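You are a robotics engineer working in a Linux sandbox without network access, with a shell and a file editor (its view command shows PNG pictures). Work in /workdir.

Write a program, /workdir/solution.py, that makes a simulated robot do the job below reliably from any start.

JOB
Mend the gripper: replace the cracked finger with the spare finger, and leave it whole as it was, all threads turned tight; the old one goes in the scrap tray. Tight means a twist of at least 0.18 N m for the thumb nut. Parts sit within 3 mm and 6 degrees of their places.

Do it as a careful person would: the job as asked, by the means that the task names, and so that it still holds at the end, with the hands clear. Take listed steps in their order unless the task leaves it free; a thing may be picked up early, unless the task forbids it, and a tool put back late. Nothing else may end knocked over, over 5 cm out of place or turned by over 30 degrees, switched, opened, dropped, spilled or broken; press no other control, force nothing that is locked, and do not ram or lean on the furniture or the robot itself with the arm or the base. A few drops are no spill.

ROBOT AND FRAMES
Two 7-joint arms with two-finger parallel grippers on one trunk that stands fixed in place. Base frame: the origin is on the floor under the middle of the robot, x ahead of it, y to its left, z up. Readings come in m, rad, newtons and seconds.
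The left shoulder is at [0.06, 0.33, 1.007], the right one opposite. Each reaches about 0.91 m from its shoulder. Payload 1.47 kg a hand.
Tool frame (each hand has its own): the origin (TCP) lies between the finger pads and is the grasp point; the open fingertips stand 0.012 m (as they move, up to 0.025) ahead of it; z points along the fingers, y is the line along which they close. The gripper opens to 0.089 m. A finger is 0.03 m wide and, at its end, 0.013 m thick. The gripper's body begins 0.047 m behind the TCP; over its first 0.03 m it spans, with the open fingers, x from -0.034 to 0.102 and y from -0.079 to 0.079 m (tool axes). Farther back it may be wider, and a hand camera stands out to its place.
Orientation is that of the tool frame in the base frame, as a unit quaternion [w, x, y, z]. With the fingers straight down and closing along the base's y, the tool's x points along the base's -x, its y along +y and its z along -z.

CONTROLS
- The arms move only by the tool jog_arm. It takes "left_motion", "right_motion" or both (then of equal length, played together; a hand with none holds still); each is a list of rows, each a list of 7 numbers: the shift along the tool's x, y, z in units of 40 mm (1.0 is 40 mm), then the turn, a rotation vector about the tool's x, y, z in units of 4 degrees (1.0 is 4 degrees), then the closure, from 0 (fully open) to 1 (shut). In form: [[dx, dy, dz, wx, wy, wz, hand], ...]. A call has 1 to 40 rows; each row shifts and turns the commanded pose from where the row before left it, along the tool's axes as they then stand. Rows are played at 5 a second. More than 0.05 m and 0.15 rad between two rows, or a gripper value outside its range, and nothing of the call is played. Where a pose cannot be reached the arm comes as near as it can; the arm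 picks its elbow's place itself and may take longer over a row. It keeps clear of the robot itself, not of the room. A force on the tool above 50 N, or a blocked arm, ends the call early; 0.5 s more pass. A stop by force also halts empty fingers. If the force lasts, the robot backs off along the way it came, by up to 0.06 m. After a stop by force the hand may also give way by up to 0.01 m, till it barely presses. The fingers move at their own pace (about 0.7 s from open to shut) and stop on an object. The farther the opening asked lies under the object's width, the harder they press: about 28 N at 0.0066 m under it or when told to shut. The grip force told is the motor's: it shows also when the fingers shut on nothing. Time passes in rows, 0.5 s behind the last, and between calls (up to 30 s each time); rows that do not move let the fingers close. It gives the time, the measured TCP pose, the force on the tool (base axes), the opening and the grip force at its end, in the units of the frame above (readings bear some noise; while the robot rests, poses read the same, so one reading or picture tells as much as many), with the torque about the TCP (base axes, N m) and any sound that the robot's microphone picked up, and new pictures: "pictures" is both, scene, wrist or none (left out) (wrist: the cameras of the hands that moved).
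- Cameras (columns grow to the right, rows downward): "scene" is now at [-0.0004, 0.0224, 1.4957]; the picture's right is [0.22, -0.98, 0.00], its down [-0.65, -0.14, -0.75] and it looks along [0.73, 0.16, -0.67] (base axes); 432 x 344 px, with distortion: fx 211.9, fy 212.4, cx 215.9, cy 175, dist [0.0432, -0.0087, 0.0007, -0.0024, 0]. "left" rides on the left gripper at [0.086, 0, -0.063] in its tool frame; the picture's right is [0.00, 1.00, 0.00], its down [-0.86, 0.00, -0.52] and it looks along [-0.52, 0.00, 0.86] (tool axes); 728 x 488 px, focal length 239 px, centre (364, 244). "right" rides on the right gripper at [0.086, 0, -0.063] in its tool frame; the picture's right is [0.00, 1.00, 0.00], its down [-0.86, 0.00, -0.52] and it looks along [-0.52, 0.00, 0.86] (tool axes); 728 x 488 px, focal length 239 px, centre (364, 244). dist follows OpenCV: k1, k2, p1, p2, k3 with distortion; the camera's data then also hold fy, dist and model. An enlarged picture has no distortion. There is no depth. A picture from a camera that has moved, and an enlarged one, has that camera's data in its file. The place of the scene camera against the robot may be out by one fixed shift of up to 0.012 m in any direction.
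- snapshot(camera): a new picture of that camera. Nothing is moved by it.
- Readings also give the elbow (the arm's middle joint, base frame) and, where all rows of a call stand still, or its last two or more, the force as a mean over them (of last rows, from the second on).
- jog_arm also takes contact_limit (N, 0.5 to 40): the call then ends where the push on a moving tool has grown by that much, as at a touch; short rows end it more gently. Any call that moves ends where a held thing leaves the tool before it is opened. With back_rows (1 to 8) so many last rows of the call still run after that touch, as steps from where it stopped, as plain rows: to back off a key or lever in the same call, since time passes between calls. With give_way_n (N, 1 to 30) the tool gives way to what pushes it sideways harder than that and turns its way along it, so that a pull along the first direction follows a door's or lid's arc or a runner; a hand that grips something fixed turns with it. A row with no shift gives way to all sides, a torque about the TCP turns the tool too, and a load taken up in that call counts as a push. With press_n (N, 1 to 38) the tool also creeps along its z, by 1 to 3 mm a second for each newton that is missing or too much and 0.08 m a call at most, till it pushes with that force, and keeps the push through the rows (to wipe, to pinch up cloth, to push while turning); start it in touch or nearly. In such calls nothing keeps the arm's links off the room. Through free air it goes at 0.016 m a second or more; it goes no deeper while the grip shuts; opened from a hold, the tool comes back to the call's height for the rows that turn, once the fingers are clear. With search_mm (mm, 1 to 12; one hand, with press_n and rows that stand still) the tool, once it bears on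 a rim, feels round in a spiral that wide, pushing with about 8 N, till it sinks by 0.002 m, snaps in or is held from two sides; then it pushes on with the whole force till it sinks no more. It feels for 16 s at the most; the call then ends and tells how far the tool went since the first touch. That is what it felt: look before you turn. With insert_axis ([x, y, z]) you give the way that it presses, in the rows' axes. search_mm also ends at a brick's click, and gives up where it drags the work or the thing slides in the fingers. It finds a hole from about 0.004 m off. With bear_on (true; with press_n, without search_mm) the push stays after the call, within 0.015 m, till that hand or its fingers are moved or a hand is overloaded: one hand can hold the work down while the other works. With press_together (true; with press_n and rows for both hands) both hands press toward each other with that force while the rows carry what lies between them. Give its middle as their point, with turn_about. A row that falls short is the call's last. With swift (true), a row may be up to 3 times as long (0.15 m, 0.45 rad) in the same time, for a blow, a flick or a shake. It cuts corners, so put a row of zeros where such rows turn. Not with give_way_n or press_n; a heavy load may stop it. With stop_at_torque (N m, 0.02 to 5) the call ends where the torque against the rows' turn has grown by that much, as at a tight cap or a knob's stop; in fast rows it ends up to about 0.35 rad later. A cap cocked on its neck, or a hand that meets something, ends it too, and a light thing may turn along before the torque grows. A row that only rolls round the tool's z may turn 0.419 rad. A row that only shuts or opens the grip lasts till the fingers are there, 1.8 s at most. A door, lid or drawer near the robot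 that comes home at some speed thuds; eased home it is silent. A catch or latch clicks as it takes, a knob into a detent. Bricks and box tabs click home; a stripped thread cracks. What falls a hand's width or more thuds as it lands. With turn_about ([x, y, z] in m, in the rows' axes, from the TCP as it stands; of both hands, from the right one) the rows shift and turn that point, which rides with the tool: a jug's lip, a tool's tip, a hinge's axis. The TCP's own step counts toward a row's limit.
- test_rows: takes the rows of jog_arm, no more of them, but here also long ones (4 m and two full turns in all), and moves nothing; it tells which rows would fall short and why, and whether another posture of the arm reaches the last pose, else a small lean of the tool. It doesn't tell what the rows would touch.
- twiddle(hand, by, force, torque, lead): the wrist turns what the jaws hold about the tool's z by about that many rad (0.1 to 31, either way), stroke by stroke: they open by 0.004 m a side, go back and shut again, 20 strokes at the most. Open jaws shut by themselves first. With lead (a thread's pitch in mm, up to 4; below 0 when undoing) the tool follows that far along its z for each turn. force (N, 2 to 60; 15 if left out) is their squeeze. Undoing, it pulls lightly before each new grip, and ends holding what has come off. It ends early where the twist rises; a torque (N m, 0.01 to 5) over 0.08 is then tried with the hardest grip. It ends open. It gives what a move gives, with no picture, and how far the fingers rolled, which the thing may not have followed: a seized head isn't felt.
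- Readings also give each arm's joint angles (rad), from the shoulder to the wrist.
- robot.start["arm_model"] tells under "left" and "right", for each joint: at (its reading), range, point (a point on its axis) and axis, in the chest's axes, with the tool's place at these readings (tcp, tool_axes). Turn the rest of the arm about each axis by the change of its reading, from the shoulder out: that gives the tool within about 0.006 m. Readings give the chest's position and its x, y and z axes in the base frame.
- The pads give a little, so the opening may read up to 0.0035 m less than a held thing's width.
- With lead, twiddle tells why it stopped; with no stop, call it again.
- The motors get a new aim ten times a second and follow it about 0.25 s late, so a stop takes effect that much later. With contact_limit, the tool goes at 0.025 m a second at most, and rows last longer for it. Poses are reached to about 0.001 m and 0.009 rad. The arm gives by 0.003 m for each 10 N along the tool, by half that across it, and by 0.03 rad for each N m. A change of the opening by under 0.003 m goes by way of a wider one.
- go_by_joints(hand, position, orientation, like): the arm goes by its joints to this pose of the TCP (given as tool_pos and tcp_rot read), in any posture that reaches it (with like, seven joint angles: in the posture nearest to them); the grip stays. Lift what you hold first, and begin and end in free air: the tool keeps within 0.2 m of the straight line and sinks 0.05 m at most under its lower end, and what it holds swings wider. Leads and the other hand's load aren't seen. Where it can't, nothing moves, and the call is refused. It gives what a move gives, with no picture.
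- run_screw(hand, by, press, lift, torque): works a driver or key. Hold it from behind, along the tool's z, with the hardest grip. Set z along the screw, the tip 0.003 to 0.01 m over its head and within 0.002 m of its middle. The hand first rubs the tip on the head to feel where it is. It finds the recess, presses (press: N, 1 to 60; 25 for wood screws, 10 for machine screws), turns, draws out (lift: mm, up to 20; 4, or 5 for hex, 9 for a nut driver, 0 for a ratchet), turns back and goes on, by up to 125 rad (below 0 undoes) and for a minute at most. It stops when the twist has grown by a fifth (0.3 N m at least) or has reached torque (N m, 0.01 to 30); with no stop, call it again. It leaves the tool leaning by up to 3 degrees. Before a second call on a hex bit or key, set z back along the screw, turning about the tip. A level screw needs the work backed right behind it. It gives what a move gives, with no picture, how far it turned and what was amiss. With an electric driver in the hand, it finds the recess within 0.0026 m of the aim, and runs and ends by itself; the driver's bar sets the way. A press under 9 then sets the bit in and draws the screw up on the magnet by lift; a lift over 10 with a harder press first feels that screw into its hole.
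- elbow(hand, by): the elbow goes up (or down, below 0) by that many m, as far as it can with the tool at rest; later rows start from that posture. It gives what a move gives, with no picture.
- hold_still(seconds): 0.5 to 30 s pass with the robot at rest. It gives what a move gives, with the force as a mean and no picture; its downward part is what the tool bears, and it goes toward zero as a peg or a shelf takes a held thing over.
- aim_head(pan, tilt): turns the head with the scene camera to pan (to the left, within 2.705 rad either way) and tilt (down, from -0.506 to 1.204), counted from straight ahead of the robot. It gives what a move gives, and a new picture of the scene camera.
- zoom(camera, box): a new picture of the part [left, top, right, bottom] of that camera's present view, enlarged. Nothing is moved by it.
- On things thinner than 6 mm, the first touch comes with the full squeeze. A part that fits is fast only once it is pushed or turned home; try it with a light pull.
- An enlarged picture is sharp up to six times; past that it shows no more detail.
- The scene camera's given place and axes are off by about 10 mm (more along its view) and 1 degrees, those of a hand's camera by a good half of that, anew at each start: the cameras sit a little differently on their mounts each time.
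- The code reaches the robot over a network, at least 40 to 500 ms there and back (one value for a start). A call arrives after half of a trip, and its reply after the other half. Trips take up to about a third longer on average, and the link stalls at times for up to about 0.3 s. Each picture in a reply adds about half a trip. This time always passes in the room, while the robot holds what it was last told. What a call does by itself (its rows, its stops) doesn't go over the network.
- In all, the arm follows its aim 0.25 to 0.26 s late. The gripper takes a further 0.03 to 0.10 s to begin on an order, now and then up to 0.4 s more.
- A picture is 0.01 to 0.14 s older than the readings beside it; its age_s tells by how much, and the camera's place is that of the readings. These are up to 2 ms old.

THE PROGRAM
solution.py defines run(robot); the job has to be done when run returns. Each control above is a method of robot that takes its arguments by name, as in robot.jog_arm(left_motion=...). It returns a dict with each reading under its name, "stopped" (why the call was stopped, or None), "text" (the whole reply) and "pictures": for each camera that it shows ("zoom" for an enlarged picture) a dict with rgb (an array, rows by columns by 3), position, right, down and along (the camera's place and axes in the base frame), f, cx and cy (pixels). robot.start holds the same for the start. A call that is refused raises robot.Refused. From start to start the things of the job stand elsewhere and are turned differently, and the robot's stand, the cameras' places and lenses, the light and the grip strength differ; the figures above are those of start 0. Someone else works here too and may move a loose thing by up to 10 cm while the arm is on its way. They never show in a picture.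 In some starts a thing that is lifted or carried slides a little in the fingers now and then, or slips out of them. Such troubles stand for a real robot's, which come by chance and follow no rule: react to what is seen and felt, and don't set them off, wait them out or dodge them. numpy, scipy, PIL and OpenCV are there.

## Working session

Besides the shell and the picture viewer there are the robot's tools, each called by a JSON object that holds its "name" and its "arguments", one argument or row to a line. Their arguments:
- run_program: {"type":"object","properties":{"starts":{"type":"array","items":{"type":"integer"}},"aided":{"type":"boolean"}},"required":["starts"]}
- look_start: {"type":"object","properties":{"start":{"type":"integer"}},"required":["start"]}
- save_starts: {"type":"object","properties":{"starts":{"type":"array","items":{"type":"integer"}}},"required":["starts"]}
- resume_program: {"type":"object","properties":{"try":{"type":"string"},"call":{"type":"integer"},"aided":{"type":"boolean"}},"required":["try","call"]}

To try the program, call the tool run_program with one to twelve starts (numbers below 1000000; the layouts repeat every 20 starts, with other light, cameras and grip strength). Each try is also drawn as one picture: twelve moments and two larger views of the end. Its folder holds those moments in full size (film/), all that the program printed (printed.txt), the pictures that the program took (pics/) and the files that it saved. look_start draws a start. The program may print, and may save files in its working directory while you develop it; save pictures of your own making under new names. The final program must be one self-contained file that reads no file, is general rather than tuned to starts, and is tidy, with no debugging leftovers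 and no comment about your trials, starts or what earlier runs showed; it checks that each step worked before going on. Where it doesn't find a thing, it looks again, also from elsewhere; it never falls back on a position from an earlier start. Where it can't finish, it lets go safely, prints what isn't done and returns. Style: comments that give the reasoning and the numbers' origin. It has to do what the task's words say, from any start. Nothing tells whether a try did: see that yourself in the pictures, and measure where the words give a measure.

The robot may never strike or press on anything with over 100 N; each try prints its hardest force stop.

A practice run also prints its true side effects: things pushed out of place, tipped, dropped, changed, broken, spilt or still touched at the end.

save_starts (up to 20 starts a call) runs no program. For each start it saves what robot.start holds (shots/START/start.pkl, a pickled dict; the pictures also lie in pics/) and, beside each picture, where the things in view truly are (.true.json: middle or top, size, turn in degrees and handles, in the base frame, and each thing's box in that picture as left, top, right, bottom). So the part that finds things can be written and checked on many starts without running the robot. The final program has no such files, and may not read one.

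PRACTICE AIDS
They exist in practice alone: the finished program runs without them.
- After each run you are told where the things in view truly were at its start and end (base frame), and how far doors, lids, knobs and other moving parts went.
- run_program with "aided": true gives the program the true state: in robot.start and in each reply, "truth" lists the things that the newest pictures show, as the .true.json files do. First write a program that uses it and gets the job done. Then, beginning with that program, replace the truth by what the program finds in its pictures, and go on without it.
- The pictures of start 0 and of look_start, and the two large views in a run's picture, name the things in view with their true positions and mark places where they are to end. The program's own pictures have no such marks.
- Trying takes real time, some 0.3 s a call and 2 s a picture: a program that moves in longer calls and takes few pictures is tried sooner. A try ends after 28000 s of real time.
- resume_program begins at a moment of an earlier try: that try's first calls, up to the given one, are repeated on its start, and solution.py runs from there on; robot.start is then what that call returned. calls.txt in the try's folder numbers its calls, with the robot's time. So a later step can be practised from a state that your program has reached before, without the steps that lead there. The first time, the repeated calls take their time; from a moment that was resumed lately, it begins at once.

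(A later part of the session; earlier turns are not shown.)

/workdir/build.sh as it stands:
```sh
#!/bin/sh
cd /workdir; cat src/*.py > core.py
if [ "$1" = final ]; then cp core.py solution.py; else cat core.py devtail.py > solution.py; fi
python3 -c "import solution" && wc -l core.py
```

```bash
cd /workdir && cat src/60_bench.py
```

```text
# ---------------------------------------------------------------- looking round the bench

BENCH_HEIGHT = 0.74  # a first guess only: the fixture, once measured, gives the true one
GOOD_FIT = 0.58      # share of an outline on edges: a true fit has about 0.9, a chance one under 0.45
SURE_FIT = 0.72


class Bench:
    """Knows where the things lie, looks for them, and moves the hands among them."""

    def __init__(self, robot):
        self.robot = robot
        self.arms = [Arm(robot, "left"), Arm(robot, "right")]
        self.whole = fixture(sides=(-1, 1))  # as it is to be,
        self.fixture = self.whole            # and, once the side is known, without the loose parts
        self.tray = tray()
        self.nut = thumb_nut()
        self.collar = collar()
        self.old = finger("cracked finger", "grey")
        self.spare = finger("spare finger", "orange")
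        self.side = None    # of the cracked finger: 1 is the fixture's left, -1 its right
        self.sightings = 1  # of the fixture, so far

    @property
    def stud(self):
        """The pose on the bench under the cracked finger's stud."""
        return self.fixture.pose @ Pose((0, self.side * STUD_Y, 0))

    def on_bench(self, point):
        return np.array([*point[:2], self.fixture.pose.p[2]])

    def things(self, but=None):
        for arm in self.arms:
            if arm.part:
                arm.part.pose = arm.pose @ arm.hold
        everything = (self.fixture, self.tray, self.nut, self.collar, self.old, self.spare)
        return [thing for thing in everything if thing.pose and thing is not but]

    def terrain(self, but=None):
        return Terrain(self.fixture.pose, self.things(but))

    def parking(self, but):
        """The terrain for a part that is put aside: it must not lie where the new finger will cover it."""
        return Terrain(self.fixture.pose, [self.whole, *self.things(but)])

    def blockers(self, but=None):
        return [(thing.pose, thing.boxes) for thing in self.things(but)]

    def nearest_arm(self, point):
        return min(self.arms, key=lambda arm: np.linalg.norm(point - arm.shoulder))

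    def seat(self, part):
        """The part's pose on the stud; for the nut, where it rests on the thread's first turn."""
        height = {self.nut: NUT_SEAT + THREAD, self.collar: COLLAR_SEAT}.get(part, FINGER_SEAT)
        return self.stud.shifted(height * UP)

    def on_stud(self, pose):
        return np.linalg.norm((pose.p - self.stud.p)[:2]) < 0.004 and pose.p[2] - self.stud.p[2] > 0.04

    # -- moving

    def rest(self, arm):
        """Takes a hand out of the way: high, and a little outside its shoulder."""
        if not arm.resting:
            goal = downward(arm.shoulder + (0.32, arm.sign * 0.06, 0.04), arm.sign * 0.2)
            if self.fixture.pose:
                self.fly(arm, goal)
            else:
                arm.move(*arm.way_to(goal)[1:])
            if arm.pose.apart(goal)[0] < 0.1:  # by its joints the arm needs free air
                arm.unwind(goal)
            arm.resting = True

    def safe_heights(self, arm, way):
        """For these poses, the heights that keep hand and load 0.009 over all that is known.

        Away from its start the hand also stays over the height of the tray: someone may have moved it.
        """
        terrain = self.terrain(but=arm.part)
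        body = hand_body(round(arm.opening, 3))
        if arm.part:
            body = np.vstack([body, arm.hold(arm.part.body)])
        heights = []
        for pose in way:
            unseen = self.tray.height * min(1.0, pose.apart(way[0])[0] / 0.15 + (arm.part is None))
            rise = max(terrain.depth(pose(body), 0.012), self.fixture.pose.p[2] + unseen - pose(body)[:, 2].min())
            heights.append(pose.p[2] + rise + 0.009)
        heights = ndimage.maximum_filter1d(heights, 3)
        return np.minimum(np.maximum.accumulate(heights), np.maximum.accumulate(heights[::-1])[::-1])  # no dips

    def clear(self, arm):
        """Raises the hand out from among the things."""
        rise = self.safe_heights(arm, [arm.pose])[0] - arm.pose.p[2]
        if rise > 0.004:
            arm.move(arm.raised(rise))

    def fly(self, arm, goal):
        """Goes to goal, or as low over it as is safe. A load is kept low, so it has not far to fall.

        Tells whether the arm could reach that far.
        """
        way = arm.way_to(goal)
        way = [Pose([*pose.p[:2], height if arm.part else max(height, pose.p[2])], pose.R)
               for pose, height in zip(way, self.safe_heights(arm, way))]
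        if not arm.move(*way, *[goal] * bool(goal.p[2] > way[-1].p[2])):
            arm.feel(arm.raised(0.02))
            raise Trouble(f"the {arm.side} arm was stopped on its way")
        return arm.is_over(goal, 0.012, 0.08)

    def go(self, arm, goal, opening=None):
        """Flies one hand to goal, with the other out of the way and, if asked, the fingers set."""
        for other in self.arms:
            if other is not arm:
                self.rest(other)
        if opening and abs(arm.opening - opening) > 0.003:
            self.clear(arm)
            arm.set_fingers(opening)
        if not self.fly(arm, goal):
            arm.missed.append(goal)
            self.rest(arm)
            self.fly(arm, goal)

    def overlook(self, arm, point):
        """Brings the hand's camera about 0.24 over a point of the bench, leaning out if that is beyond the arm."""
        bearing, terrain = arm.bearing(point), self.terrain(but=arm.part)
        poses = [(back + lean, downward(level(self.on_bench(point), bearing)((-back, 0, 0.17)), bearing, 0.1 + lean))
                 for back in np.arange(0, 0.4, 0.04) for lean in (back, 2 * back)]
        pose, _ = cheapest(poses, lambda pose: arm.strain(pose) + terrain.crowding(pose(hand_body(WIDEST)), (0.02,)))
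        if pose:
            self.go(arm, pose)
            if not arm.part:
                arm.calibrate()

    # -- measuring

    def measure(self, arm, thing, guesses):
        """Fits the thing in enlarged pictures and returns its pose, or None if it is not there.

        Each guess is a pose, the frame in which that may be shifted and turned, and by how much.
        The likeliest come first; a later one must fit clearly better.
        """
        blockers = self.blockers(None if thing is self.fixture else thing)
        best, to_beat, pictured = None, GOOD_FIT, None
        for pose, frame, doubt in guesses:
            if pictured is None or pose.apart(pictured)[0] > 0.01:
                view, pictured = arm.look(padded(pose(thing.outline[:, 0]), max(doubt[:3]) + 0.004), blockers), pose
            fitted, share = fit_outline(view, carried(thing.edges(pose), frame.inverse()), frame, doubt)
            pose = fitted @ frame.inverse() @ pose
            if share > to_beat and (thing is self.fixture or self.plausible(view, thing, pose)):
                best, to_beat = pose, share + 0.07
                if share > SURE_FIT:
                    break
        return best

    def plausible(self, view, part, pose):
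        """Whether a fitted part is above the bench, shows its colour, and is not its twin on the sound side."""
        twin = self.seat(part).nudged((0, -2 * self.side * STUD_Y, 0, 0, 0, 0))
        return (pose(part.body)[:, 2].min() > self.stud.p[2] - 0.005 and colour_fit(view, part.spots, pose) >= 0.5
                and np.linalg.norm(pose(part.middle) - twin(part.middle)) > 0.025)

    def guesses_near(self, part, pose):
        """The ways in which a part may lie within a few mm of this pose."""
        swivel = 0.3 * abs(np.sin(pose.tilt)) if part.round else 0.09
        if self.on_stud(pose):  # there it can only sit higher, tip and swivel
            pose = level(pose.p, pose.yaw)
            yield pose, pose, (0.002, 0.002, 0.006, 0.06, 0.15, swivel)
            yield pose, pose, (0.002, 0.002, 0.012, 0.06, 0.25, 8 * swivel)
            return
        middle = pose(part.middle)
        frame, rise = level(middle, pose.yaw), self.terrain(but=part).depth(middle[None], 0)
        floor = middle + rise * UP if self.stud.p[2] - middle[2] < rise < 0.006 else self.on_bench(middle)
        lying = part.lying(part.settled(pose.R), floor)
        head = level(lying(part.grips[0][0]))
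        for turn in (0, np.pi) if part.round and swivel > 0.1 else (0,):  # on its side the nut looks much alike either way
            yield head @ level(np.zeros(3), turn) @ head.inverse() @ lying, frame, (0.007, 0.007, 0.0009, 0.008, 0.008, swivel)
        yield pose, frame, (0.008, 0.008, 0.012, 0.3, 0.25, swivel)  # it leans on something

    def guesses_round(self, arm, part, middle, reach):
        """Guesses for a loose part: its last place, then any attitude on the bench or, after a fall, on the fixture."""
        floors = [(self.on_bench(middle), reach)]
        if part.pose:
            yield from self.guesses_near(part, part.pose)
            if part.pose.p[2] - self.stud.p[2] > 0.04:
                floors.append((self.fixture.pose((0, 0, COLLAR_SEAT - 0.004)), 0.09))
        view = arm.look(blockers=self.blockers(part))
        for (centre, reach), tilt in itertools.product(floors, part.rests):
            for guess, score in itertools.islice(sweep(view, part, part.attitudes(tilt), centre, reach), 3):
                if score > 0.25:
                    yield from self.guesses_near(part, guess)

    def inspect(self, arm):
        """Measures how the held part sits. Between the pads it can slide in x and z and pivot about y."""
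        pivot = arm.pose @ Pose((0, 0, tip_reach(arm.opening) - 0.005))
        pose = self.measure(arm, arm.part, [(arm.pose @ arm.hold, pivot, (far, 0.0006, far, 0.01, 50 * far, 0.01))
                                            for far in (0.005, 0.012)])
        if pose:
            arm.hold = arm.pose.inverse() @ pose
        return pose is not None

    def align(self, arm):
        """Corrects the hand's place by the fixture in its picture: the reading is only good to a mm."""
        seen = self.measure(arm, self.fixture, [(self.fixture.pose, self.fixture.pose, [0.003] * 3 + [0.008] * 3)])
        if seen:
            top = self.stud((0, 0, STUD_TOP))
            error = seen(self.fixture.pose.inverse()(top)) - top
            self.sightings += 1  # the fixture's place is the mean of all sightings
            self.fixture.pose = self.fixture.pose.shifted(error / self.sightings)
            arm.pose = arm.pose.shifted(error / self.sightings - error)

    # -- finding

    def find_fixture(self):
        """Finds the fixture from the head, then measures it with the nearer hand."""
        picture = self.robot.start["pictures"]["scene"]
        for pan in (None, 0.0, 0.7, -0.7):
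            if pan is not None:
                for arm in self.arms:
                    self.rest(arm)
                picture = self.robot.aim_head(pan=pan, tilt=0.8)["pictures"]["scene"]
            if self.spot_fixture(View(picture)) and self.measure_fixture():
                return
        raise Trouble("the gripper to be mended was not found")

    def spot_fixture(self, view):
        """The head's picture gives the fixture to about 0.04; its fingers face the robot."""
        bearing = np.arctan2(view.camera.R[1, 2], view.camera.R[0, 2])
        middle = level((0, 0, BENCH_HEIGHT), bearing)((0.65, 0, 0))
        attitudes = [level(np.zeros(3), bearing + turn) for turn in np.radians(np.arange(-75, 76, 3))]
        rough, _ = next(sweep(view, self.fixture, attitudes, middle, 0.5, 0.003))
        box = view.frame(padded(rough(self.fixture.outline[:, 0]), 0.12))
        near = View(self.robot.zoom(camera="scene", box=box)["pictures"]["zoom"])
        pose, score = next(sweep(near, self.fixture, attitudes, rough.p, 0.08, 0.002))
        self.fixture.pose = pose if score > 0.25 else None
        return score > 0.25

    def measure_fixture(self):
        rough = self.fixture.pose
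        arm = self.nearest_arm(rough.p)
        self.overlook(arm, rough((-0.02, 0, 0)))
        view = arm.look()
        attitudes = [level(np.zeros(3), rough.yaw + turn) for turn in np.radians(np.arange(-12, 13, 2))]
        guess, _ = next(sweep(view, self.fixture, attitudes, rough.p, 0.07))
        self.fixture.pose = guess
        pose = self.measure(arm, self.fixture, [(guess, guess, (0.005, 0.005, 0.008, 0.008, 0.008, 0.04))])
        self.whole.pose = pose and level(pose((0, 0, STUD_TOP)) - STUD_TOP * UP, pose.yaw)
        if pose is None:
            return False

        # The sound finger is orange like the spare; the cracked one has faded to grey.
        spots = [spot for spot in self.spare.spots if spot[1][0] < -0.02]
        orange = {side: colour_fit(view, spots, pose @ Pose((0, side * STUD_Y, FINGER_SEAT))) for side in (-1, 1)}
        sound = max(orange, key=orange.get)
        if orange[sound] - orange[-sound] < 0.4:
            raise Trouble("it cannot be seen which finger is the cracked one")
        self.fixture, self.side = fixture(sides=(sound,)), -sound
        self.fixture.pose = self.whole.pose
        self.old.pose, self.collar.pose = self.seat(self.old), self.seat(self.collar)
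        self.nut.pose = self.stud.shifted(NUT_SEAT * UP)
        return True

    def spot(self, arm, thing, middle, reach):
        """Looks for a loose thing this far round a point, from where the hand is. Tells whether it was seen."""
        if thing is self.tray:
            pose = self.spot_tray(arm.look(blockers=self.blockers(thing)), middle, reach)
        else:
            pose = self.measure(arm, thing, self.guesses_round(arm, thing, middle, reach))
        thing.pose = pose or thing.pose
        return pose is not None

    def spot_tray(self, view, middle, reach):
        """For the tray the sweep's 2 or 3 mm will do. Half hidden, it is given the benefit of its last place."""
        attitudes = [level(np.zeros(3), yaw) for yaw in np.radians(np.arange(0, 180, 3))]
        pose, score = next(sweep(view, self.tray, attitudes, self.on_bench(middle), reach))
        if self.tray.pose:
            _, unmoved = next(sweep(view, self.tray, [Pose(np.zeros(3), self.tray.pose.R)], self.tray.pose.p, 0.003))
            if unmoved > 0.75 * score:
                pose = self.tray.pose
        return pose if score > 0.25 else None

    def review(self, arm):
        """Looks again at the loose things near the hand: one may have been moved to where it is to go."""
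        for thing in self.things(but=self.fixture):
            if thing is not arm.part and not self.on_stud(thing.pose) and np.linalg.norm(thing.pose.p - arm.pose.p) < 0.2:
                self.spot(arm, thing, thing.pose.p, 0.12)

    def find(self, thing, arm):
        """Looks for a loose thing from where the hand is, from over its last place, then all over the bench."""
        places = [thing.pose.p] if thing.pose else []
        places += [self.fixture.pose((x, y, 0)) for x in (-0.02, -0.16, 0.12) for y in (0, -0.2, 0.2, -0.4, 0.4)]
        if self.spot(arm, thing, arm.pose.p, 0.25):
            return
        for place in places:
            looker = arm if arm.part else self.nearest_arm(place)
            self.overlook(looker, place)
            if self.spot(looker, thing, place, 0.25):
                return
        raise Trouble(f"the {thing.name} was not found")
```

```bash
cd /workdir && cat src/70_job.py
```

```text
# ---------------------------------------------------------------- the job

# Where a part may be taken. ASIDE is met anywhere below the fixture, BENCH only upright and in the open.
ASIDE, BENCH, TRAY, STUD = "aside", "on the bench", "in the scrap tray", "on the stud"
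DETOUR = 3.0  # the cost of setting a part down on the way, to grip it anew or with the other hand
TIGHT = 0.28  # N m: half as much again as the 0.18 asked for


def held_as(part, tool):
    """The part's pose in the tool frame, once the pads have squared it up."""
    hold = tool.inverse() @ part.pose
    closing = hold.R[1]  # in the part's axes; a ring's spin cannot be seen, so it is counted from the hand
    hold = hold.nudged((0, 0, 0, 0, 0, part.round * np.arctan2(closing[0], -closing[1])))
    face = hold.R[:, np.abs(hold.R[1]).argmax()]
    pinch = Pose((0, 0, tip_reach(0.02) - 0.005))
    return pinch @ Pose(np.zeros(3), rot(swing(face, (0, np.sign(face[1]), 0)))) @ pinch.inverse() @ hold


def righted(part, hold):
    """How a part held like this is best set down: a cost, and its pose over a point of the bench.

    If the hand cannot lean far enough to bring it upright, it is let go as near to that as may be.
    It then tips onto its next face, and the next grip takes it further.
    """
    turn, options = swing(-UP, hold.R[:, 2]), []
    for slant in np.minimum(np.linalg.norm(turn), np.linspace(MAX_SLANT, FREE_SLANT, 4)):
        pose = part.lying(rot(swing(hold.R.T @ rot(slant * unit(turn)) @ -UP, UP)))
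        drop = max(0.0, 0.001 - (pose @ hold.inverse())(hand_body(0.03))[:, 2].min())
        options.append((6 * pose.tilt + 120 * drop, pose.shifted(drop * UP)))
    return min(options, key=lambda option: option[0])


class Job(Bench):
    """The steps of the repair."""

    # -- planning

    def pinches(self, arm, part):
        """Where the part may be pinched: (cost, a level frame there with y along the closing line, the width)."""
        axis = part.pose.R[:, 2 if part.round else 0]
        flat = abs(part.pose.R[2, 2]) > 0.8
        if part.round and flat:
            yaws = arm.bearing(part.pose.p) + np.arange(-2, 2.1, 0.4)
        else:
            yaws = np.arctan2(axis[1], axis[0]) + np.array([0, np.pi])
        for (rank, (point, width)), yaw in itertools.product(enumerate(part.grips), yaws):
            yield 0.6 * rank, level(part.pose(point), yaw), width if part.round or flat else part.height

    def grasps(self, arm, part):
        """Ways to grip the part: (cost, (arm, tool pose, the part's width))."""
        body = part.pose(part.body)
        for cost, pinch, width in self.pinches(arm, part):
            underside = body[np.linalg.norm(body - pinch.p, axis=1) < 0.02, 2].min()
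            for lean, aside in itertools.product((0, 0.2, -0.2, 0.4, -0.4), (0, 0.005, -0.005, 0.01, -0.01)):
                # The fingertips pass the pinch point by 0.01 or till their corner is 0.002 over the part's
                # underside; by less if something low lies beside it.
                tips = pinch @ downward(np.zeros(3), 0, lean) @ Pose((aside, 0, 0))
                deepest = min(0.01, (tips.p[2] - 0.015 * abs(np.sin(lean)) - underside - 0.002) / np.cos(lean))
                for depth in np.arange(deepest, 0.005 * abs(np.sin(part.pose.tilt)) - 0.002, -0.003):
                    tool = tips @ Pose((0, 0, depth - tip_reach(width)))
                    total = cost + 3 * abs(lean) + 40 * abs(aside) + 100 * max(deepest - depth, 0.004 - depth)
                    total += arm.strain(tool.shifted(0.025 * UP)) + 0.3 * min(1.0, sum(arm.pose.apart(tool)))
                    if part.round and self.on_stud(part.pose):
                        total += abs(wrap(tool.yaw - self.stud.yaw))
                    yield total, (arm, tool, width)

    def places(self, part, hold, goal):
        """Poses in which the part may be set down, with their costs."""
        if goal == STUD:
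            # Held far from its hole, a finger would pivot between the pads instead of sliding on.
            if abs(hold.inverse()((0, 0, 0.02))[0]) < 0.045:
                for turn in (0, 0.4, -0.4, np.pi) if part.round else (0,):
                    yield min(abs(turn), 0.5), self.seat(part).nudged((0, 0, 0, 0, 0, turn))
        elif goal == TRAY:
            turns = np.add.outer((0, np.pi), (0, 0.25, -0.25, 0.5, -0.5)).ravel()
            for x, y, turn in itertools.product((0, 0.012, -0.012), (0, 0.012, -0.012, 0.024, -0.024), turns):
                middle = self.tray.pose.nudged((x, y, 0.004, 0, 0, turn))
                yield 10 * np.hypot(x, y) + 0.3 * abs(np.sin(turn)), middle @ part.lying(np.eye(3))
        else:
            # Near by, on the stud's side of the fixture, and handy for the arm that takes the part on.
            taker = self.nearest_arm(self.tray.pose.p if part is self.old else self.stud.p)
            _, attitude = righted(part, hold)
            turns = np.arange(-2, 2.1, 0.4) if part.round else np.arange(-np.pi, np.pi, np.pi / 8)
            for x, y in itertools.product(np.arange(-0.1, 0.061, 0.02), np.arange(-0.3, 0.301, 0.02)):
                point = self.fixture.pose((x, y, 0))
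                cost = 3 * np.linalg.norm((point - part.pose(part.middle))[:2]) + 4 * max(0.0, -0.05 - x) + (y * self.side < 0)
                for turn in turns:
                    yaw = taker.bearing(point) + turn
                    onward = taker.strain(downward(point + 0.06 * UP, yaw - turn * part.round))
                    yield cost + onward, level(point, yaw) @ attitude

    def plan_place(self, arm, part, hold, goal, terrain):
        """The best tool pose for setting the part down, and its cost; None if there is none."""
        hand = hand_body(round(part.grips[0][1] + 0.014, 3))
        to_tool = hold.inverse()

        def extra_cost(place):
            tool = place @ to_tool
            cost = arm.strain(tool.shifted(0.025 * UP))
            if goal in (STUD, TRAY):
                cost += tool.slant if tool.slant < FREE_SLANT else np.inf
            if goal != STUD and cost < np.inf:
                cost += terrain.crowding(place(part.body), (0.004, 0.008, 0.014) if goal == TRAY else (0.02, 0.03, 0.045))
            return cost + terrain.crowding(tool(hand[hand[:, 2] < 0.015] if goal == STUD else hand)) if cost < np.inf else cost

        place, cost = cheapest(self.places(part, hold, goal), extra_cost)
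        return place and place @ to_tool, cost

    def plan_grasp(self, part, goal):
        """The grip that best serves to take the part to its goal: arm, tool pose, width and opening; or None."""
        terrain = self.terrain(but=part)

        def room(tool, width):
            """The fingers' opening, wide if there is room for that, and what it costs."""
            options = [(0.0, width + 0.016), (0.5, width + 0.007)]
            return cheapest(options, lambda opening: terrain.crowding(tool(hand_body(round(opening, 3)))))

        def extra_cost(grasp):
            arm, tool, width = grasp
            cost, hold = room(tool, width)[1], held_as(part, tool)
            if cost < np.inf and part.pose.tilt > FREE_SLANT:
                cost += righted(part, hold)[0]
            elif cost < np.inf and goal in (STUD, TRAY):
                cost += min(DETOUR, self.plan_place(arm, part, hold, goal, terrain)[1])
            return cost

        arms = [self.nearest_arm(self.stud.p)] if part.round and self.on_stud(part.pose) else self.arms
        grasp, _ = cheapest([option for arm in arms for option in self.grasps(arm, part)], extra_cost)
        return grasp and (*grasp, room(*grasp[1:])[0])

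    def drags(self, part, terrain):
        """Ways to drag the part under the shut fingertips: (cost, (arm, tool pose, shift))."""
        body = part.pose(part.body)
        for (point, _), shift in itertools.product(part.grips, 0.03 * spokes(8) @ self.stud.R.T):
            point = part.pose(point)
            point[2] = body[np.linalg.norm(body - point, axis=1) < 0.015, 2].max()
            cost = sum(np.mean(terrain.depths(body + far * shift, margin) > 0.005) * weight
                       for far, margin, weight in ((0.3, 0, 10), (1, 0, 10), (1, 0.02, 2), (1, 0.04, 2)))
            for arm, turn, (x, y) in itertools.product(self.arms, range(4), ((0, 0), (0.01, 0), (-0.01, 0), (0, 0.008), (0, -0.008))):
                tool = downward(point, self.stud.yaw + turn * np.pi / 2) @ Pose((x, y, -tip_reach(0)))
                yield cost + arm.strain(tool) + 40 * np.hypot(x, y), (arm, tool, shift)

    # -- picking and placing

    def pick(self, part, goal):
        """Grips the part and lifts it clear. Returns the arm that holds it, or None."""
        grasp = self.plan_grasp(part, goal)
        if grasp is None:
            self.drag_out(part)
            return None
        arm, tool, width, opening = grasp
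        grip, tilt = level(part.pose.p, part.pose.yaw).inverse() @ tool, part.pose.tilt
        if not arm.calibrated:
            self.overlook(arm, tool.p)
        self.go(arm, tool.shifted(0.015 * UP), opening)
        if self.on_stud(part.pose):
            self.align(arm)
        self.find(part, arm)
        tool = level(part.pose.p, part.pose.yaw) @ grip
        if not arm.is_over(tool, 0.005, 0.12) or abs(part.pose.tilt - tilt) > 0.15:  # it has been moved: plan anew
            return None

        start = arm.pose
        if not arm.lower(tool):
            if arm.pose.p[2] - tool.p[2] > 0.004:  # it came down on something
                arm.missed.append(tool)
                arm.move(arm.raised(start.p[2] - arm.pose.p[2]))
                return None
            arm.move(arm.raised(0.0015))
            tool = arm.pose
        if arm.grip(part, held_as(part, tool), width):
            if self.lift(arm):
                return arm
            arm.feel(tool)
        arm.missed.append(tool)
        arm.set_fingers(opening)
        self.clear(arm)
        return None

    def drag_out(self, part):
        """Draws a part that has fallen too close to something toward the open, with a light press."""
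        terrain = self.terrain(but=part)
        drag, _ = cheapest(self.drags(part, terrain), lambda drag: terrain.crowding(
            np.vstack([drag[1](hand_body(0)) + far * drag[2] for far in (0, 0.5, 1)])))
        if drag is None:
            raise Trouble(f"the {part.name} lies where no hand can get at it")
        arm, tool, shift = drag
        self.go(arm, tool.shifted(0.015 * UP), 0.002)
        self.align(arm)
        arm.lower(tool.shifted(0.001 * UP))
        arm.move(arm.pose, arm.pose, arm.pose.shifted(shift), step=0.003, press_n=6)
        part.pose = part.pose.shifted(shift)
        self.clear(arm)
        arm.set_fingers(0.06)
        self.find(part, arm)

    def lift(self, arm):
        """Draws the held part off its stud, or out from under the fixture's fingers. Tells whether it came."""
        part, terrain = arm.part, self.terrain(but=arm.part)
        body = part.pose(part.body)
        if self.on_stud(part.pose):  # over a shorter way the arm's own give would hide a nut that is still caught
            above = arm.raised(max(0.011, self.stud.p[2] + STUD_TOP + 0.004 - body[:, 2].min()))
            return arm.feel(above) and above.p[2] - arm.pose.p[2] < 0.006
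        if terrain.depth(body, 0.004) > 0.035:
            both = np.vstack([body, arm.pose(hand_body(round(arm.opening, 3)))]) + 0.003 * UP
            shifts = [(far, self.stud.R @ way * far) for far in (0.01, 0.02, 0.03, 0.045, 0.07) for way in spokes(8)]
            shift, _ = cheapest(shifts, lambda shift: terrain.crowding(both + shift, (0.006,)))
            if shift is not None:
                arm.feel(arm.raised(0.003), arm.raised(0.003).shifted(shift))
        return arm.feel(arm.raised(0.008))

    def place(self, arm, goal):
        """Sets the held part down at its goal or, if this grip does not allow that, on the bench."""
        part = arm.part
        for attempt in range(16):
            if not self.inspect(arm) and goal == STUD:
                goal = BENCH
            if goal in (STUD, TRAY):
                tool, cost = self.plan_place(arm, part, arm.hold, goal, self.terrain(but=part))
                goal = goal if cost < DETOUR else BENCH
            if goal in (ASIDE, BENCH):
                tool, _ = self.plan_place(arm, part, arm.hold, goal, self.parking(but=part))
            if tool is None:
                raise Trouble(f"there is no room to set the {part.name} down")
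            # Every move lands anew within about 1 mm, and the chamfers take up about as much.
            if attempt and arm.is_over(tool, *((0.0025, 0.03) if goal == STUD else (0.01, 0.15))):
                if self.set_down(arm, tool, goal):
                    break
                if goal != STUD:
                    arm.missed.append(tool)
                self.lift(arm)
                continue
            self.go(arm, tool)
            if goal == STUD:
                self.align(arm)
            elif goal == TRAY and attempt < 3:
                self.find(self.tray, arm)
            else:
                self.review(arm)
        else:
            raise Trouble(f"the {part.name} could not be set down {goal}")
        part.pose = arm.pose @ arm.hold
        arm.set_fingers(arm.opening + 0.014)
        self.clear(arm)
        if goal == STUD:
            self.align(arm)
        self.find(part, arm)
        if goal == TRAY:
            self.spot(arm, self.tray, self.tray.pose.p, 0.12)

    def set_down(self, arm, tool, goal):
        """Lowers the held part to this tool pose. Tells whether it got there."""
        height = (tool @ arm.hold).p[2]

        def gap():
            if goal == STUD:
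                self.align(arm)
                self.inspect(arm)
            return (arm.pose @ arm.hold).p[2] - height

        arm.lower(tool.shifted(-0.002 * (goal == STUD) * UP))
        left = gap()
        if goal == STUD and arm.part is self.spare and 0.004 < left < 0.012:  # on the dowel, which leaves less play
            arm.wiggle_down()
            left = gap()
        return left < 0.004

    def lies(self, part, goal):
        """Whether the part, as last seen, is at its goal."""
        body = part.pose(part.body)
        if goal == ASIDE:
            return body[:, 2].min() - self.stud.p[2] < 0.02
        if goal == BENCH:
            return part.pose.tilt < 0.1 and self.parking(but=part).crowding(body, (0.01,)) == 0
        if goal == TRAY:
            return np.all(np.abs(self.tray.pose.inverse()(body)) < (0.074, 0.054, 0.028))
        # Until it is clamped, a finger tips forward by 5 degrees and its hole stands 0.003 high.
        offset = self.seat(part).inverse() @ part.pose
        return (self.on_stud(part.pose) and offset.p[2] < 0.0045 and offset.tilt < 0.14
                and (part.round or abs(offset.yaw) < 0.06))

    def bring(self, part, goal):
        """Takes the part to its goal, fetching it anew as often as it is moved or slips."""
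        for _ in range(16):
            if self.lies(part, goal):
                return
            try:
                arm = self.unscrew() if part is self.nut and self.on_stud(part.pose) else self.pick(part, goal)
                if arm:
                    self.place(arm, goal)
            except Slipped as slip:
                print(f"Searching, as {slip}.")
                self.recover(part, slip.arm)
        raise Trouble(f"the {part.name} could not be put {goal}")

    def recover(self, part, arm):
        part.pose = arm.pose @ arm.hold
        if self.on_stud(part.pose):
            part.pose = self.seat(part)
        arm.set_fingers(0.005)  # till they have opened, every move would be stopped for the lost part
        self.clear(arm)
        arm.set_fingers(0.06)
        self.find(part, arm)

    # -- the thread

    def nut_rise(self, arm):
        """Brings the hand over the nut and measures how far that stands over its tight place."""
        self.go(arm, downward(self.nut.pose((0, 0, 0.045)), self.stud.yaw), 0.042)
        guess = self.stud.shifted((NUT_SEAT + THREAD / 2) * UP)
        for _ in range(3):
            self.align(arm)
            pose = self.measure(arm, self.nut, [(guess, guess, (0.0004, 0.0004, 0.007, 0.02, 0.02, 0))])
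            if pose:
                rise = pose((0, 0, self.nut.height))[2] - self.nut.height - self.stud.p[2] - NUT_SEAT
                self.nut.pose = self.stud.shifted((NUT_SEAT + rise) * UP)
                return rise
            arm.move(arm.raised(0.01))
        raise Trouble("the thumb nut is not seen on its stud")

    def straddle_nut(self, arm):
        """Lowers the fingers over the nut's whole height, so that it cannot work out of them."""
        tool = downward(self.nut.pose((0, 0, tip_reach(0.026))), self.stud.yaw)
        arm.lower(tool)
        return held_as(self.nut, tool)

    def unscrew(self):
        """Undoes the nut, measuring its height every few turns. Returns the arm that holds it free."""
        arm = self.nearest_arm(self.stud.p)
        for _ in range(10):
            left = THREAD - self.nut_rise(arm)
            hold = self.straddle_nut(arm)
            if left > 0.0005:
                arm.twiddle(-min(15, 2 * np.pi * left / PITCH), 0.5)
                if arm.opening > 0.03:  # else it has come off and is still held
                    continue
            # The thread's last turn only lets go of a nut that is drawn up while it is turned.
            if arm.grip(self.nut, hold, 0.026):
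                for turn in (-0.7, -0.7, -0.7, 0):
                    if self.lift(arm):
                        return arm
                    arm.move(arm.pose.nudged((0, 0, -0.0008, 0, 0, turn)))
            arm.set_fingers(0.042)
        raise Trouble("the thumb nut does not come undone")

    def tighten(self):
        """Runs the nut down until it stands at its tight height and has twice in a row borne the twist."""
        arm, borne = self.nearest_arm(self.stud.p), 0
        for _ in range(10):
            rise = self.nut_rise(arm)
            if borne >= 2 and rise < 0.0006:
                return
            self.straddle_nut(arm)
            stopped = arm.twiddle(min(15, 2 * np.pi * max(0.0, rise) / PITCH + 6), TIGHT)
            borne = borne + 1 if "rose to the torque" in stopped else 0
        raise Trouble("the thumb nut could not be turned tight")

    # -- all of it

    def survey(self):
        self.find_fixture()
        for thing in (self.tray, self.spare):
            self.find(thing, next(arm for arm in self.arms if not arm.resting))

    def fit_spare(self):
        """Nut and collar, if they fell under the old finger, are fetched out before the new one covers them."""
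        self.bring(self.nut, BENCH)
        self.bring(self.collar, BENCH)
        self.bring(self.spare, STUD)

    def steps(self):
        return [("find the gripper, the scrap tray and the spare finger", self.survey),
                ("take the thumb nut off", lambda: self.bring(self.nut, ASIDE)),
                ("take the collar off", lambda: self.bring(self.collar, ASIDE)),
                ("put the cracked finger in the scrap tray", lambda: self.bring(self.old, TRAY)),
                ("fit the spare finger", self.fit_spare),
                ("put the collar on", lambda: self.bring(self.collar, STUD)),
                ("put the thumb nut on", lambda: self.bring(self.nut, STUD)),
                ("turn the thumb nut tight", self.tighten)]

    def stand_back(self):
        """Sets down what a hand still holds and takes both hands clear."""
        for arm in self.arms:
            for step in ([lambda: self.place(arm, BENCH)] if arm.part else []) + [lambda: self.rest(arm)]:
                try:
                    step()
                except (Trouble, Slipped, self.robot.Refused) as why:
                    print(f"The {arm.side} hand could not stand back as planned: {why}")


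def run(robot):
    job = Job(robot)
    for arm in job.arms:
        arm.calibrate()
    steps = job.steps()
    try:
        while steps:
            steps[0][1]()
            steps.pop(0)
        print("The gripper is mended.")
    except (Trouble, robot.Refused) as why:
        print(f"Stopped, as {why}. Not done: {'; '.join(name for name, _ in steps)}.")
    job.stand_back()
```

```bash
cd /workdir && ./build.sh && cat devtail.py && cat exp_drop.py && cat summ.py && cat p.sh
```

```text
1523 core.py


# ======== development logging
import time as _time, traceback as _tb
np.set_printoptions(precision=1, suppress=True, linewidth=220)
_LOG = []; _N = [0]; _T = [0.0]; _J = [None]; _Z = [0]; _TRUTH = [None]
def _log(*a):
    with open('log.txt', 'a') as f: f.write(f'[{_N[0]:3d} {_T[0]:6.1f}] ' + ' '.join(str(x) for x in a) + '\n')
def _P(p):
    if p is None: return 'None'
    j = _J[0]
    if j and j.side: p = j.stud.inverse() @ p
    return f'{p.p*1e3} y{np.degrees(p.yaw):.1f} t{np.degrees(p.tilt):.1f}'
class _Robot:
    def __init__(s, r):
        s._r = r; s.start = r.start; s.Refused = r.Refused
        if 'left' not in r.start['pictures'] or 'right' not in r.start['pictures']:
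            s.start = dict(r.hold_still(seconds=0.5)); s.start['pictures'] = {k: r.snapshot(camera=k)['pictures'][k] for k in ('left', 'right', 'scene')}
    def __getattr__(s, name):
        def call(**kw):
            r = getattr(s._r, name)(**kw); _N[0] += 1; _T[0] = r.get('time_s', _T[0])
            _Z[0] += name == 'zoom'
            if r.get('truth'): _TRUTH[0] = r['truth']
            if name in ('jog_arm', 'twiddle', 'go_by_joints', 'elbow'):
                side = kw.get('hand') or ('left' if 'left_motion' in kw else 'right')
                w, x, y, z = r[side + '_tcp_rot']; P = Pose(r[side + '_tool_pos'], Rotation.from_quat([x, y, z, w]).as_matrix())
                o = {k: (len(v) if 'motion' in k else v) for k, v in kw.items() if k not in ('pictures', 'hand', 'insert_axis', 'position', 'orientation', 'like')}
                ex = [l for l in r['text'].split('\n') if not l.startswith(('left_', 'right_', 'chest', 'head', 'time', 'stopped', 'left joints', 'right joints'))]
                _log(' ', name[:3], side[0], *[f'{k[:2]}={v:.3g}' for k, v in o.items()], _P(P), 'F', np.round(r[side + '_force']).astype(int),
                     'w', round(r[side + '_width'] * 1e3, 1), 'q', np.array(r[side + '_joint angles']), (r['stopped'] or '').replace('the force on the tool changed by as much as was asked','TOUCH')[:150].split('; the commanded')[0], *ex)
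            return r
        return call
def _wrap(cls, name, show=None):
    f = getattr(cls, name)
    def g(s, *a, **k):
        nm = [getattr(x, 'name', getattr(x, 'side', x if isinstance(x, (str, float)) else '')) for x in a]
        if show is None: _log('>', name, *nm)
        r = f(s, *a, **k)
        if show: _log('=', name, *nm, show(s, a, r))
        return r
    setattr(cls, name, g)
for _n in ('pick', 'place', 'bring', 'find', 'recover', 'drag_out', 'unscrew', 'tighten'): _wrap(Job, _n)
_wrap(Job, 'nut_rise', lambda s, a, r: round(r * 1e3, 2))
_wrap(Job, 'plan_grasp', lambda s, a, r: f'{r[0].side} {_P(r[1])} open {r[3]:.3f}' if r else 'None')
_wrap(Arm, 'wiggle_down')
_move = Arm.move
def _m(s, *goals, **k):
    ok = _move(s, *goals, **k); d, a = s.pose.apart(goals[-1])
    if ok and (d > 0.0045 or a > 0.04): _log('= OFF', (s.pose.p - goals[-1].p) * 1e3, round(a, 3))
    return ok
Arm.move = _m
_wrap(Job, 'inspect', lambda s, a, r: f'{r} {a[0].hold.p*1e3} pitch {np.degrees(np.arctan2(a[0].hold.R[0,2],-a[0].hold.R[2,2])):.1f}')
_wrap(Arm, 'calibrate', lambda s, a, r: f'{s.side} {s.calibrated} {s.mount.p*1e3}')
_fit = fit_outline; _SH = []; _K = [0, 0]
import pickle as _pk
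def fit_outline(view, outline, pose, doubt):
    p, sh = _fit(view, outline, pose, doubt); _SH.append(f'{sh:.2f}')
    _K[:] = [_N[0], _K[1] + 1 if _K[0] == _N[0] else 0]; tag = f'fit{_N[0]:03d}' + ('', 'b', 'c', 'd', 'e')[min(_K[1], 4)]
    im = view.rgb.astype(np.uint8)[..., ::-1].copy(); pts = facing(carried(outline, p), view.camera.p)[:, 0]
    for q, ok in zip(view.project(pts), view.shows(pts)):
        if abs(q).max() < 5000: cv2.circle(im, (int(q[0] * 4 - 2), int(q[1] * 4 - 2)), 5, (0, 255, 0) if ok else (255, 0, 255), -1, shift=2)
    cv2.putText(im, f'{sh:.2f}', (660, 20), 0, 0.6, (0, 0, 255), 2)
    cv2.imwrite(tag + '.jpg', im, [1, 80])
    _pk.dump(dict(cam=(view.camera.p, view.camera.R), f=view.f, c=view.centre, blockers=[(q.p, q.R, b) for q, b in view.blockers], guess=(pose.p, pose.R),
                  outline=outline.astype(np.float32), z=_Z[0], doubt=doubt), open(tag + '.pkl', 'wb'))
    return p, sh
def _shown(s, a, r):
    t = ' '.join(_SH[-14:]); del _SH[:]; return f'{t} {_P(r)}'
_wrap(Bench, 'measure', _shown)
_wrap(Bench, 'spot_tray', _shown)
_sweep = sweep; _DUMP = True
def sweep(view, thing, *a):
    if _DUMP and not getattr(view, 'dumped', 0):
        view.dumped = 1
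        _pk.dump(dict(cam=(view.camera.p, view.camera.R), f=view.f, c=view.centre, blockers=[(q.p, q.R, b) for q, b in view.blockers], name=thing.name, centre=a[1], reach=a[2],
                      png=cv2.imencode('.png', view.rgb.astype(np.uint8))[1]), open(f'sweep{_N[0]:03d}.pkl', 'wb'))
    for p, sc in _sweep(view, thing, *a):
        _SH.append(f's{sc:.2f}'); yield p, sc
_init = Job.__init__
def _i(s, r): _init(s, r); _J[0] = s
Job.__init__ = _i
_run = run
def run(robot):
    try: _run(_Robot(robot))
    except Exception: _log(_tb.format_exc()); print(_tb.format_exc()[-600:])
    if _J[0] and _J[0].side: _log('stud', _J[0].stud.p * 1e3, np.degrees(_J[0].stud.yaw))

# injected drops: the fingers open for a moment at a chance row while a part is carried
_rng = [None]; _drops = {}; _play = Arm.play
def _p(s, rows, **k):
    if _rng[0] is None: _rng[0] = np.random.default_rng(int(abs(s.mount.p[0]) * 1e7) + SEED)
    part = s.part
    if part and len(rows) > 3 and _drops.get(part.name, 0) < 2 and sum(_drops.values()) < 4 and _rng[0].random() < (0.04 if k else 0.3):
        n = int(_rng[0].integers(1, len(rows)))
        if not _play(s, rows[:n], **k): return False
        _drops[part.name] = _drops.get(part.name, 0) + 1
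        _log('DROP', part.name, _P(s.pose @ s.hold))
        s.robot.jog_arm(**{s.side + '_motion': [[0] * 6 + [1 - (s.opening + 0.012) / WIDEST]] * 2}, pictures='none')
        return _play(s, [[0] * 6 + [1.0]] * 3)
    return _play(s, rows, **k)
Arm.play = _p
SEED = 1
import sys,re,glob,numpy as np
def vec(l):
    m=re.search(r'\[([-\d. ]+)\] (y|pitch )(-?[\d.]+)( t([\d.]+))?',l[12:]); return (np.array(m.group(1).split(),float),float(m.group(3)),float(m.group(5) or 0)) if m else None
for d in sorted(sys.argv[1:],key=lambda d:(d.split('_')[0],int(d.split('start')[-1]))):
    L=open(d+'/log.txt').read().split('\n'); out=[]; hold=None; last={}; tr=1
    for l in L:
        if not l.startswith('['):
            if 'Error' in l: out.append('CRASH:'+l[:80])
            continue
        n=l[1:l.index(' ',4) if l[4]!=' ' else 4].strip(); b=l[l.index(']')+2:]
        if b.startswith('> drag_out'): out.append(f'DRAG@{n}')
        elif b.startswith('= plan_grasp') and 'None' in b: pass
        elif b.startswith('= plan_grasp'):
            v=vec(l); w=b.split(); out.append('P:'+w[2][:3]+('L' if ' left ' in b else 'R')+('' if v[2]>172 else f'/{180-v[2]:.0f}')); hold=None
        elif b.startswith('> recover'): out.append(f'RECOVER@{n}')
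        elif b.startswith('= OFF'): out.append(f'OFF@{n}'+b[5:].replace('  ',' '))
        elif b.startswith('DROP'): out.append(f'DROP@{n}:'+b[5:8])
        elif b.startswith('> wiggle'): out.append(f'WIGGLE@{n}')
        elif b.startswith('= inspect'):
            v=vec(l)
            if 'False' in b: out.append(f'inspFail@{n}')
            elif hold and (abs(v[0]-hold[0]).max()>1.2 or abs(v[1]-hold[1])>3.5): out.append(f'SLID@{n}{(v[0]-hold[0]).round(1)}{v[1]-hold[1]:.0f}')
            hold=v
        elif b.startswith(('= measure','= spot_tray')) and 'None' in b: out.append(f'none@{n}:{b.split()[3][:3] if "meas" in b else "tray"}')
        elif b.startswith('= spot_tray'): tr=min(tr,float(re.search(r's(\d\.\d\d)',b).group(1)))
        elif 'stopped in' in b:
            v=vec(l); out.append(f'T@{n}(z{v[0][2]:.0f})' if 'TOUCH' in b else '' if 'it sank' in b or 'left the tool' in b else f'STOP@{n}:{b.split("stopped in")[1][:70]}')
        elif b.strip().startswith('twi'):
            out.append('tw'+re.search(r'rolled: (\S+)',b).group(1)[:3]+('!' if 'rose to' in b else '')+('off' if 'come off' in b else ''))
        elif b.startswith('= calib') and 'False' in b: out.append(f'NOCAL@{n}')
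        if re.search(r'sound|thud|crack[s ]|click|heard',b) and 'cracked' not in b: out.append(f'SOUND@{n}')
        if b.startswith('= measure') and 'None' not in b:
            k=b.split()[3][:3]; sh=[float(x) for x in re.findall(r' (\d\.\d\d)(?= )',b)]; last[k]=min(last.get(k,1),max(sh[-3:],default=1))
            v=vec(l)
            if v[2]>15 and k!='gri': out.append(f'tilt@{n}:{k}{v[2]:.0f}')
    print(d.split('/')[-1],n,' '.join(out).replace('tw-15 tw-15','tw-15x2').replace('tw15. tw15.','tw15x2'),'|',*[f'{k}{v:.2f}' for k,v in last.items()],f'tray{tr:.2f}')
p () 
{ 
    awk -v a=$2 -v b=$3 '{n=substr($0,2,3)+0} n>=a&&n<=b' runs/$1/log.txt | cut -c1-${4:-175} | sed 's/^\(.....\).......\]/\1/; s/= measure //; s/  */ /g';
    echo
}
```

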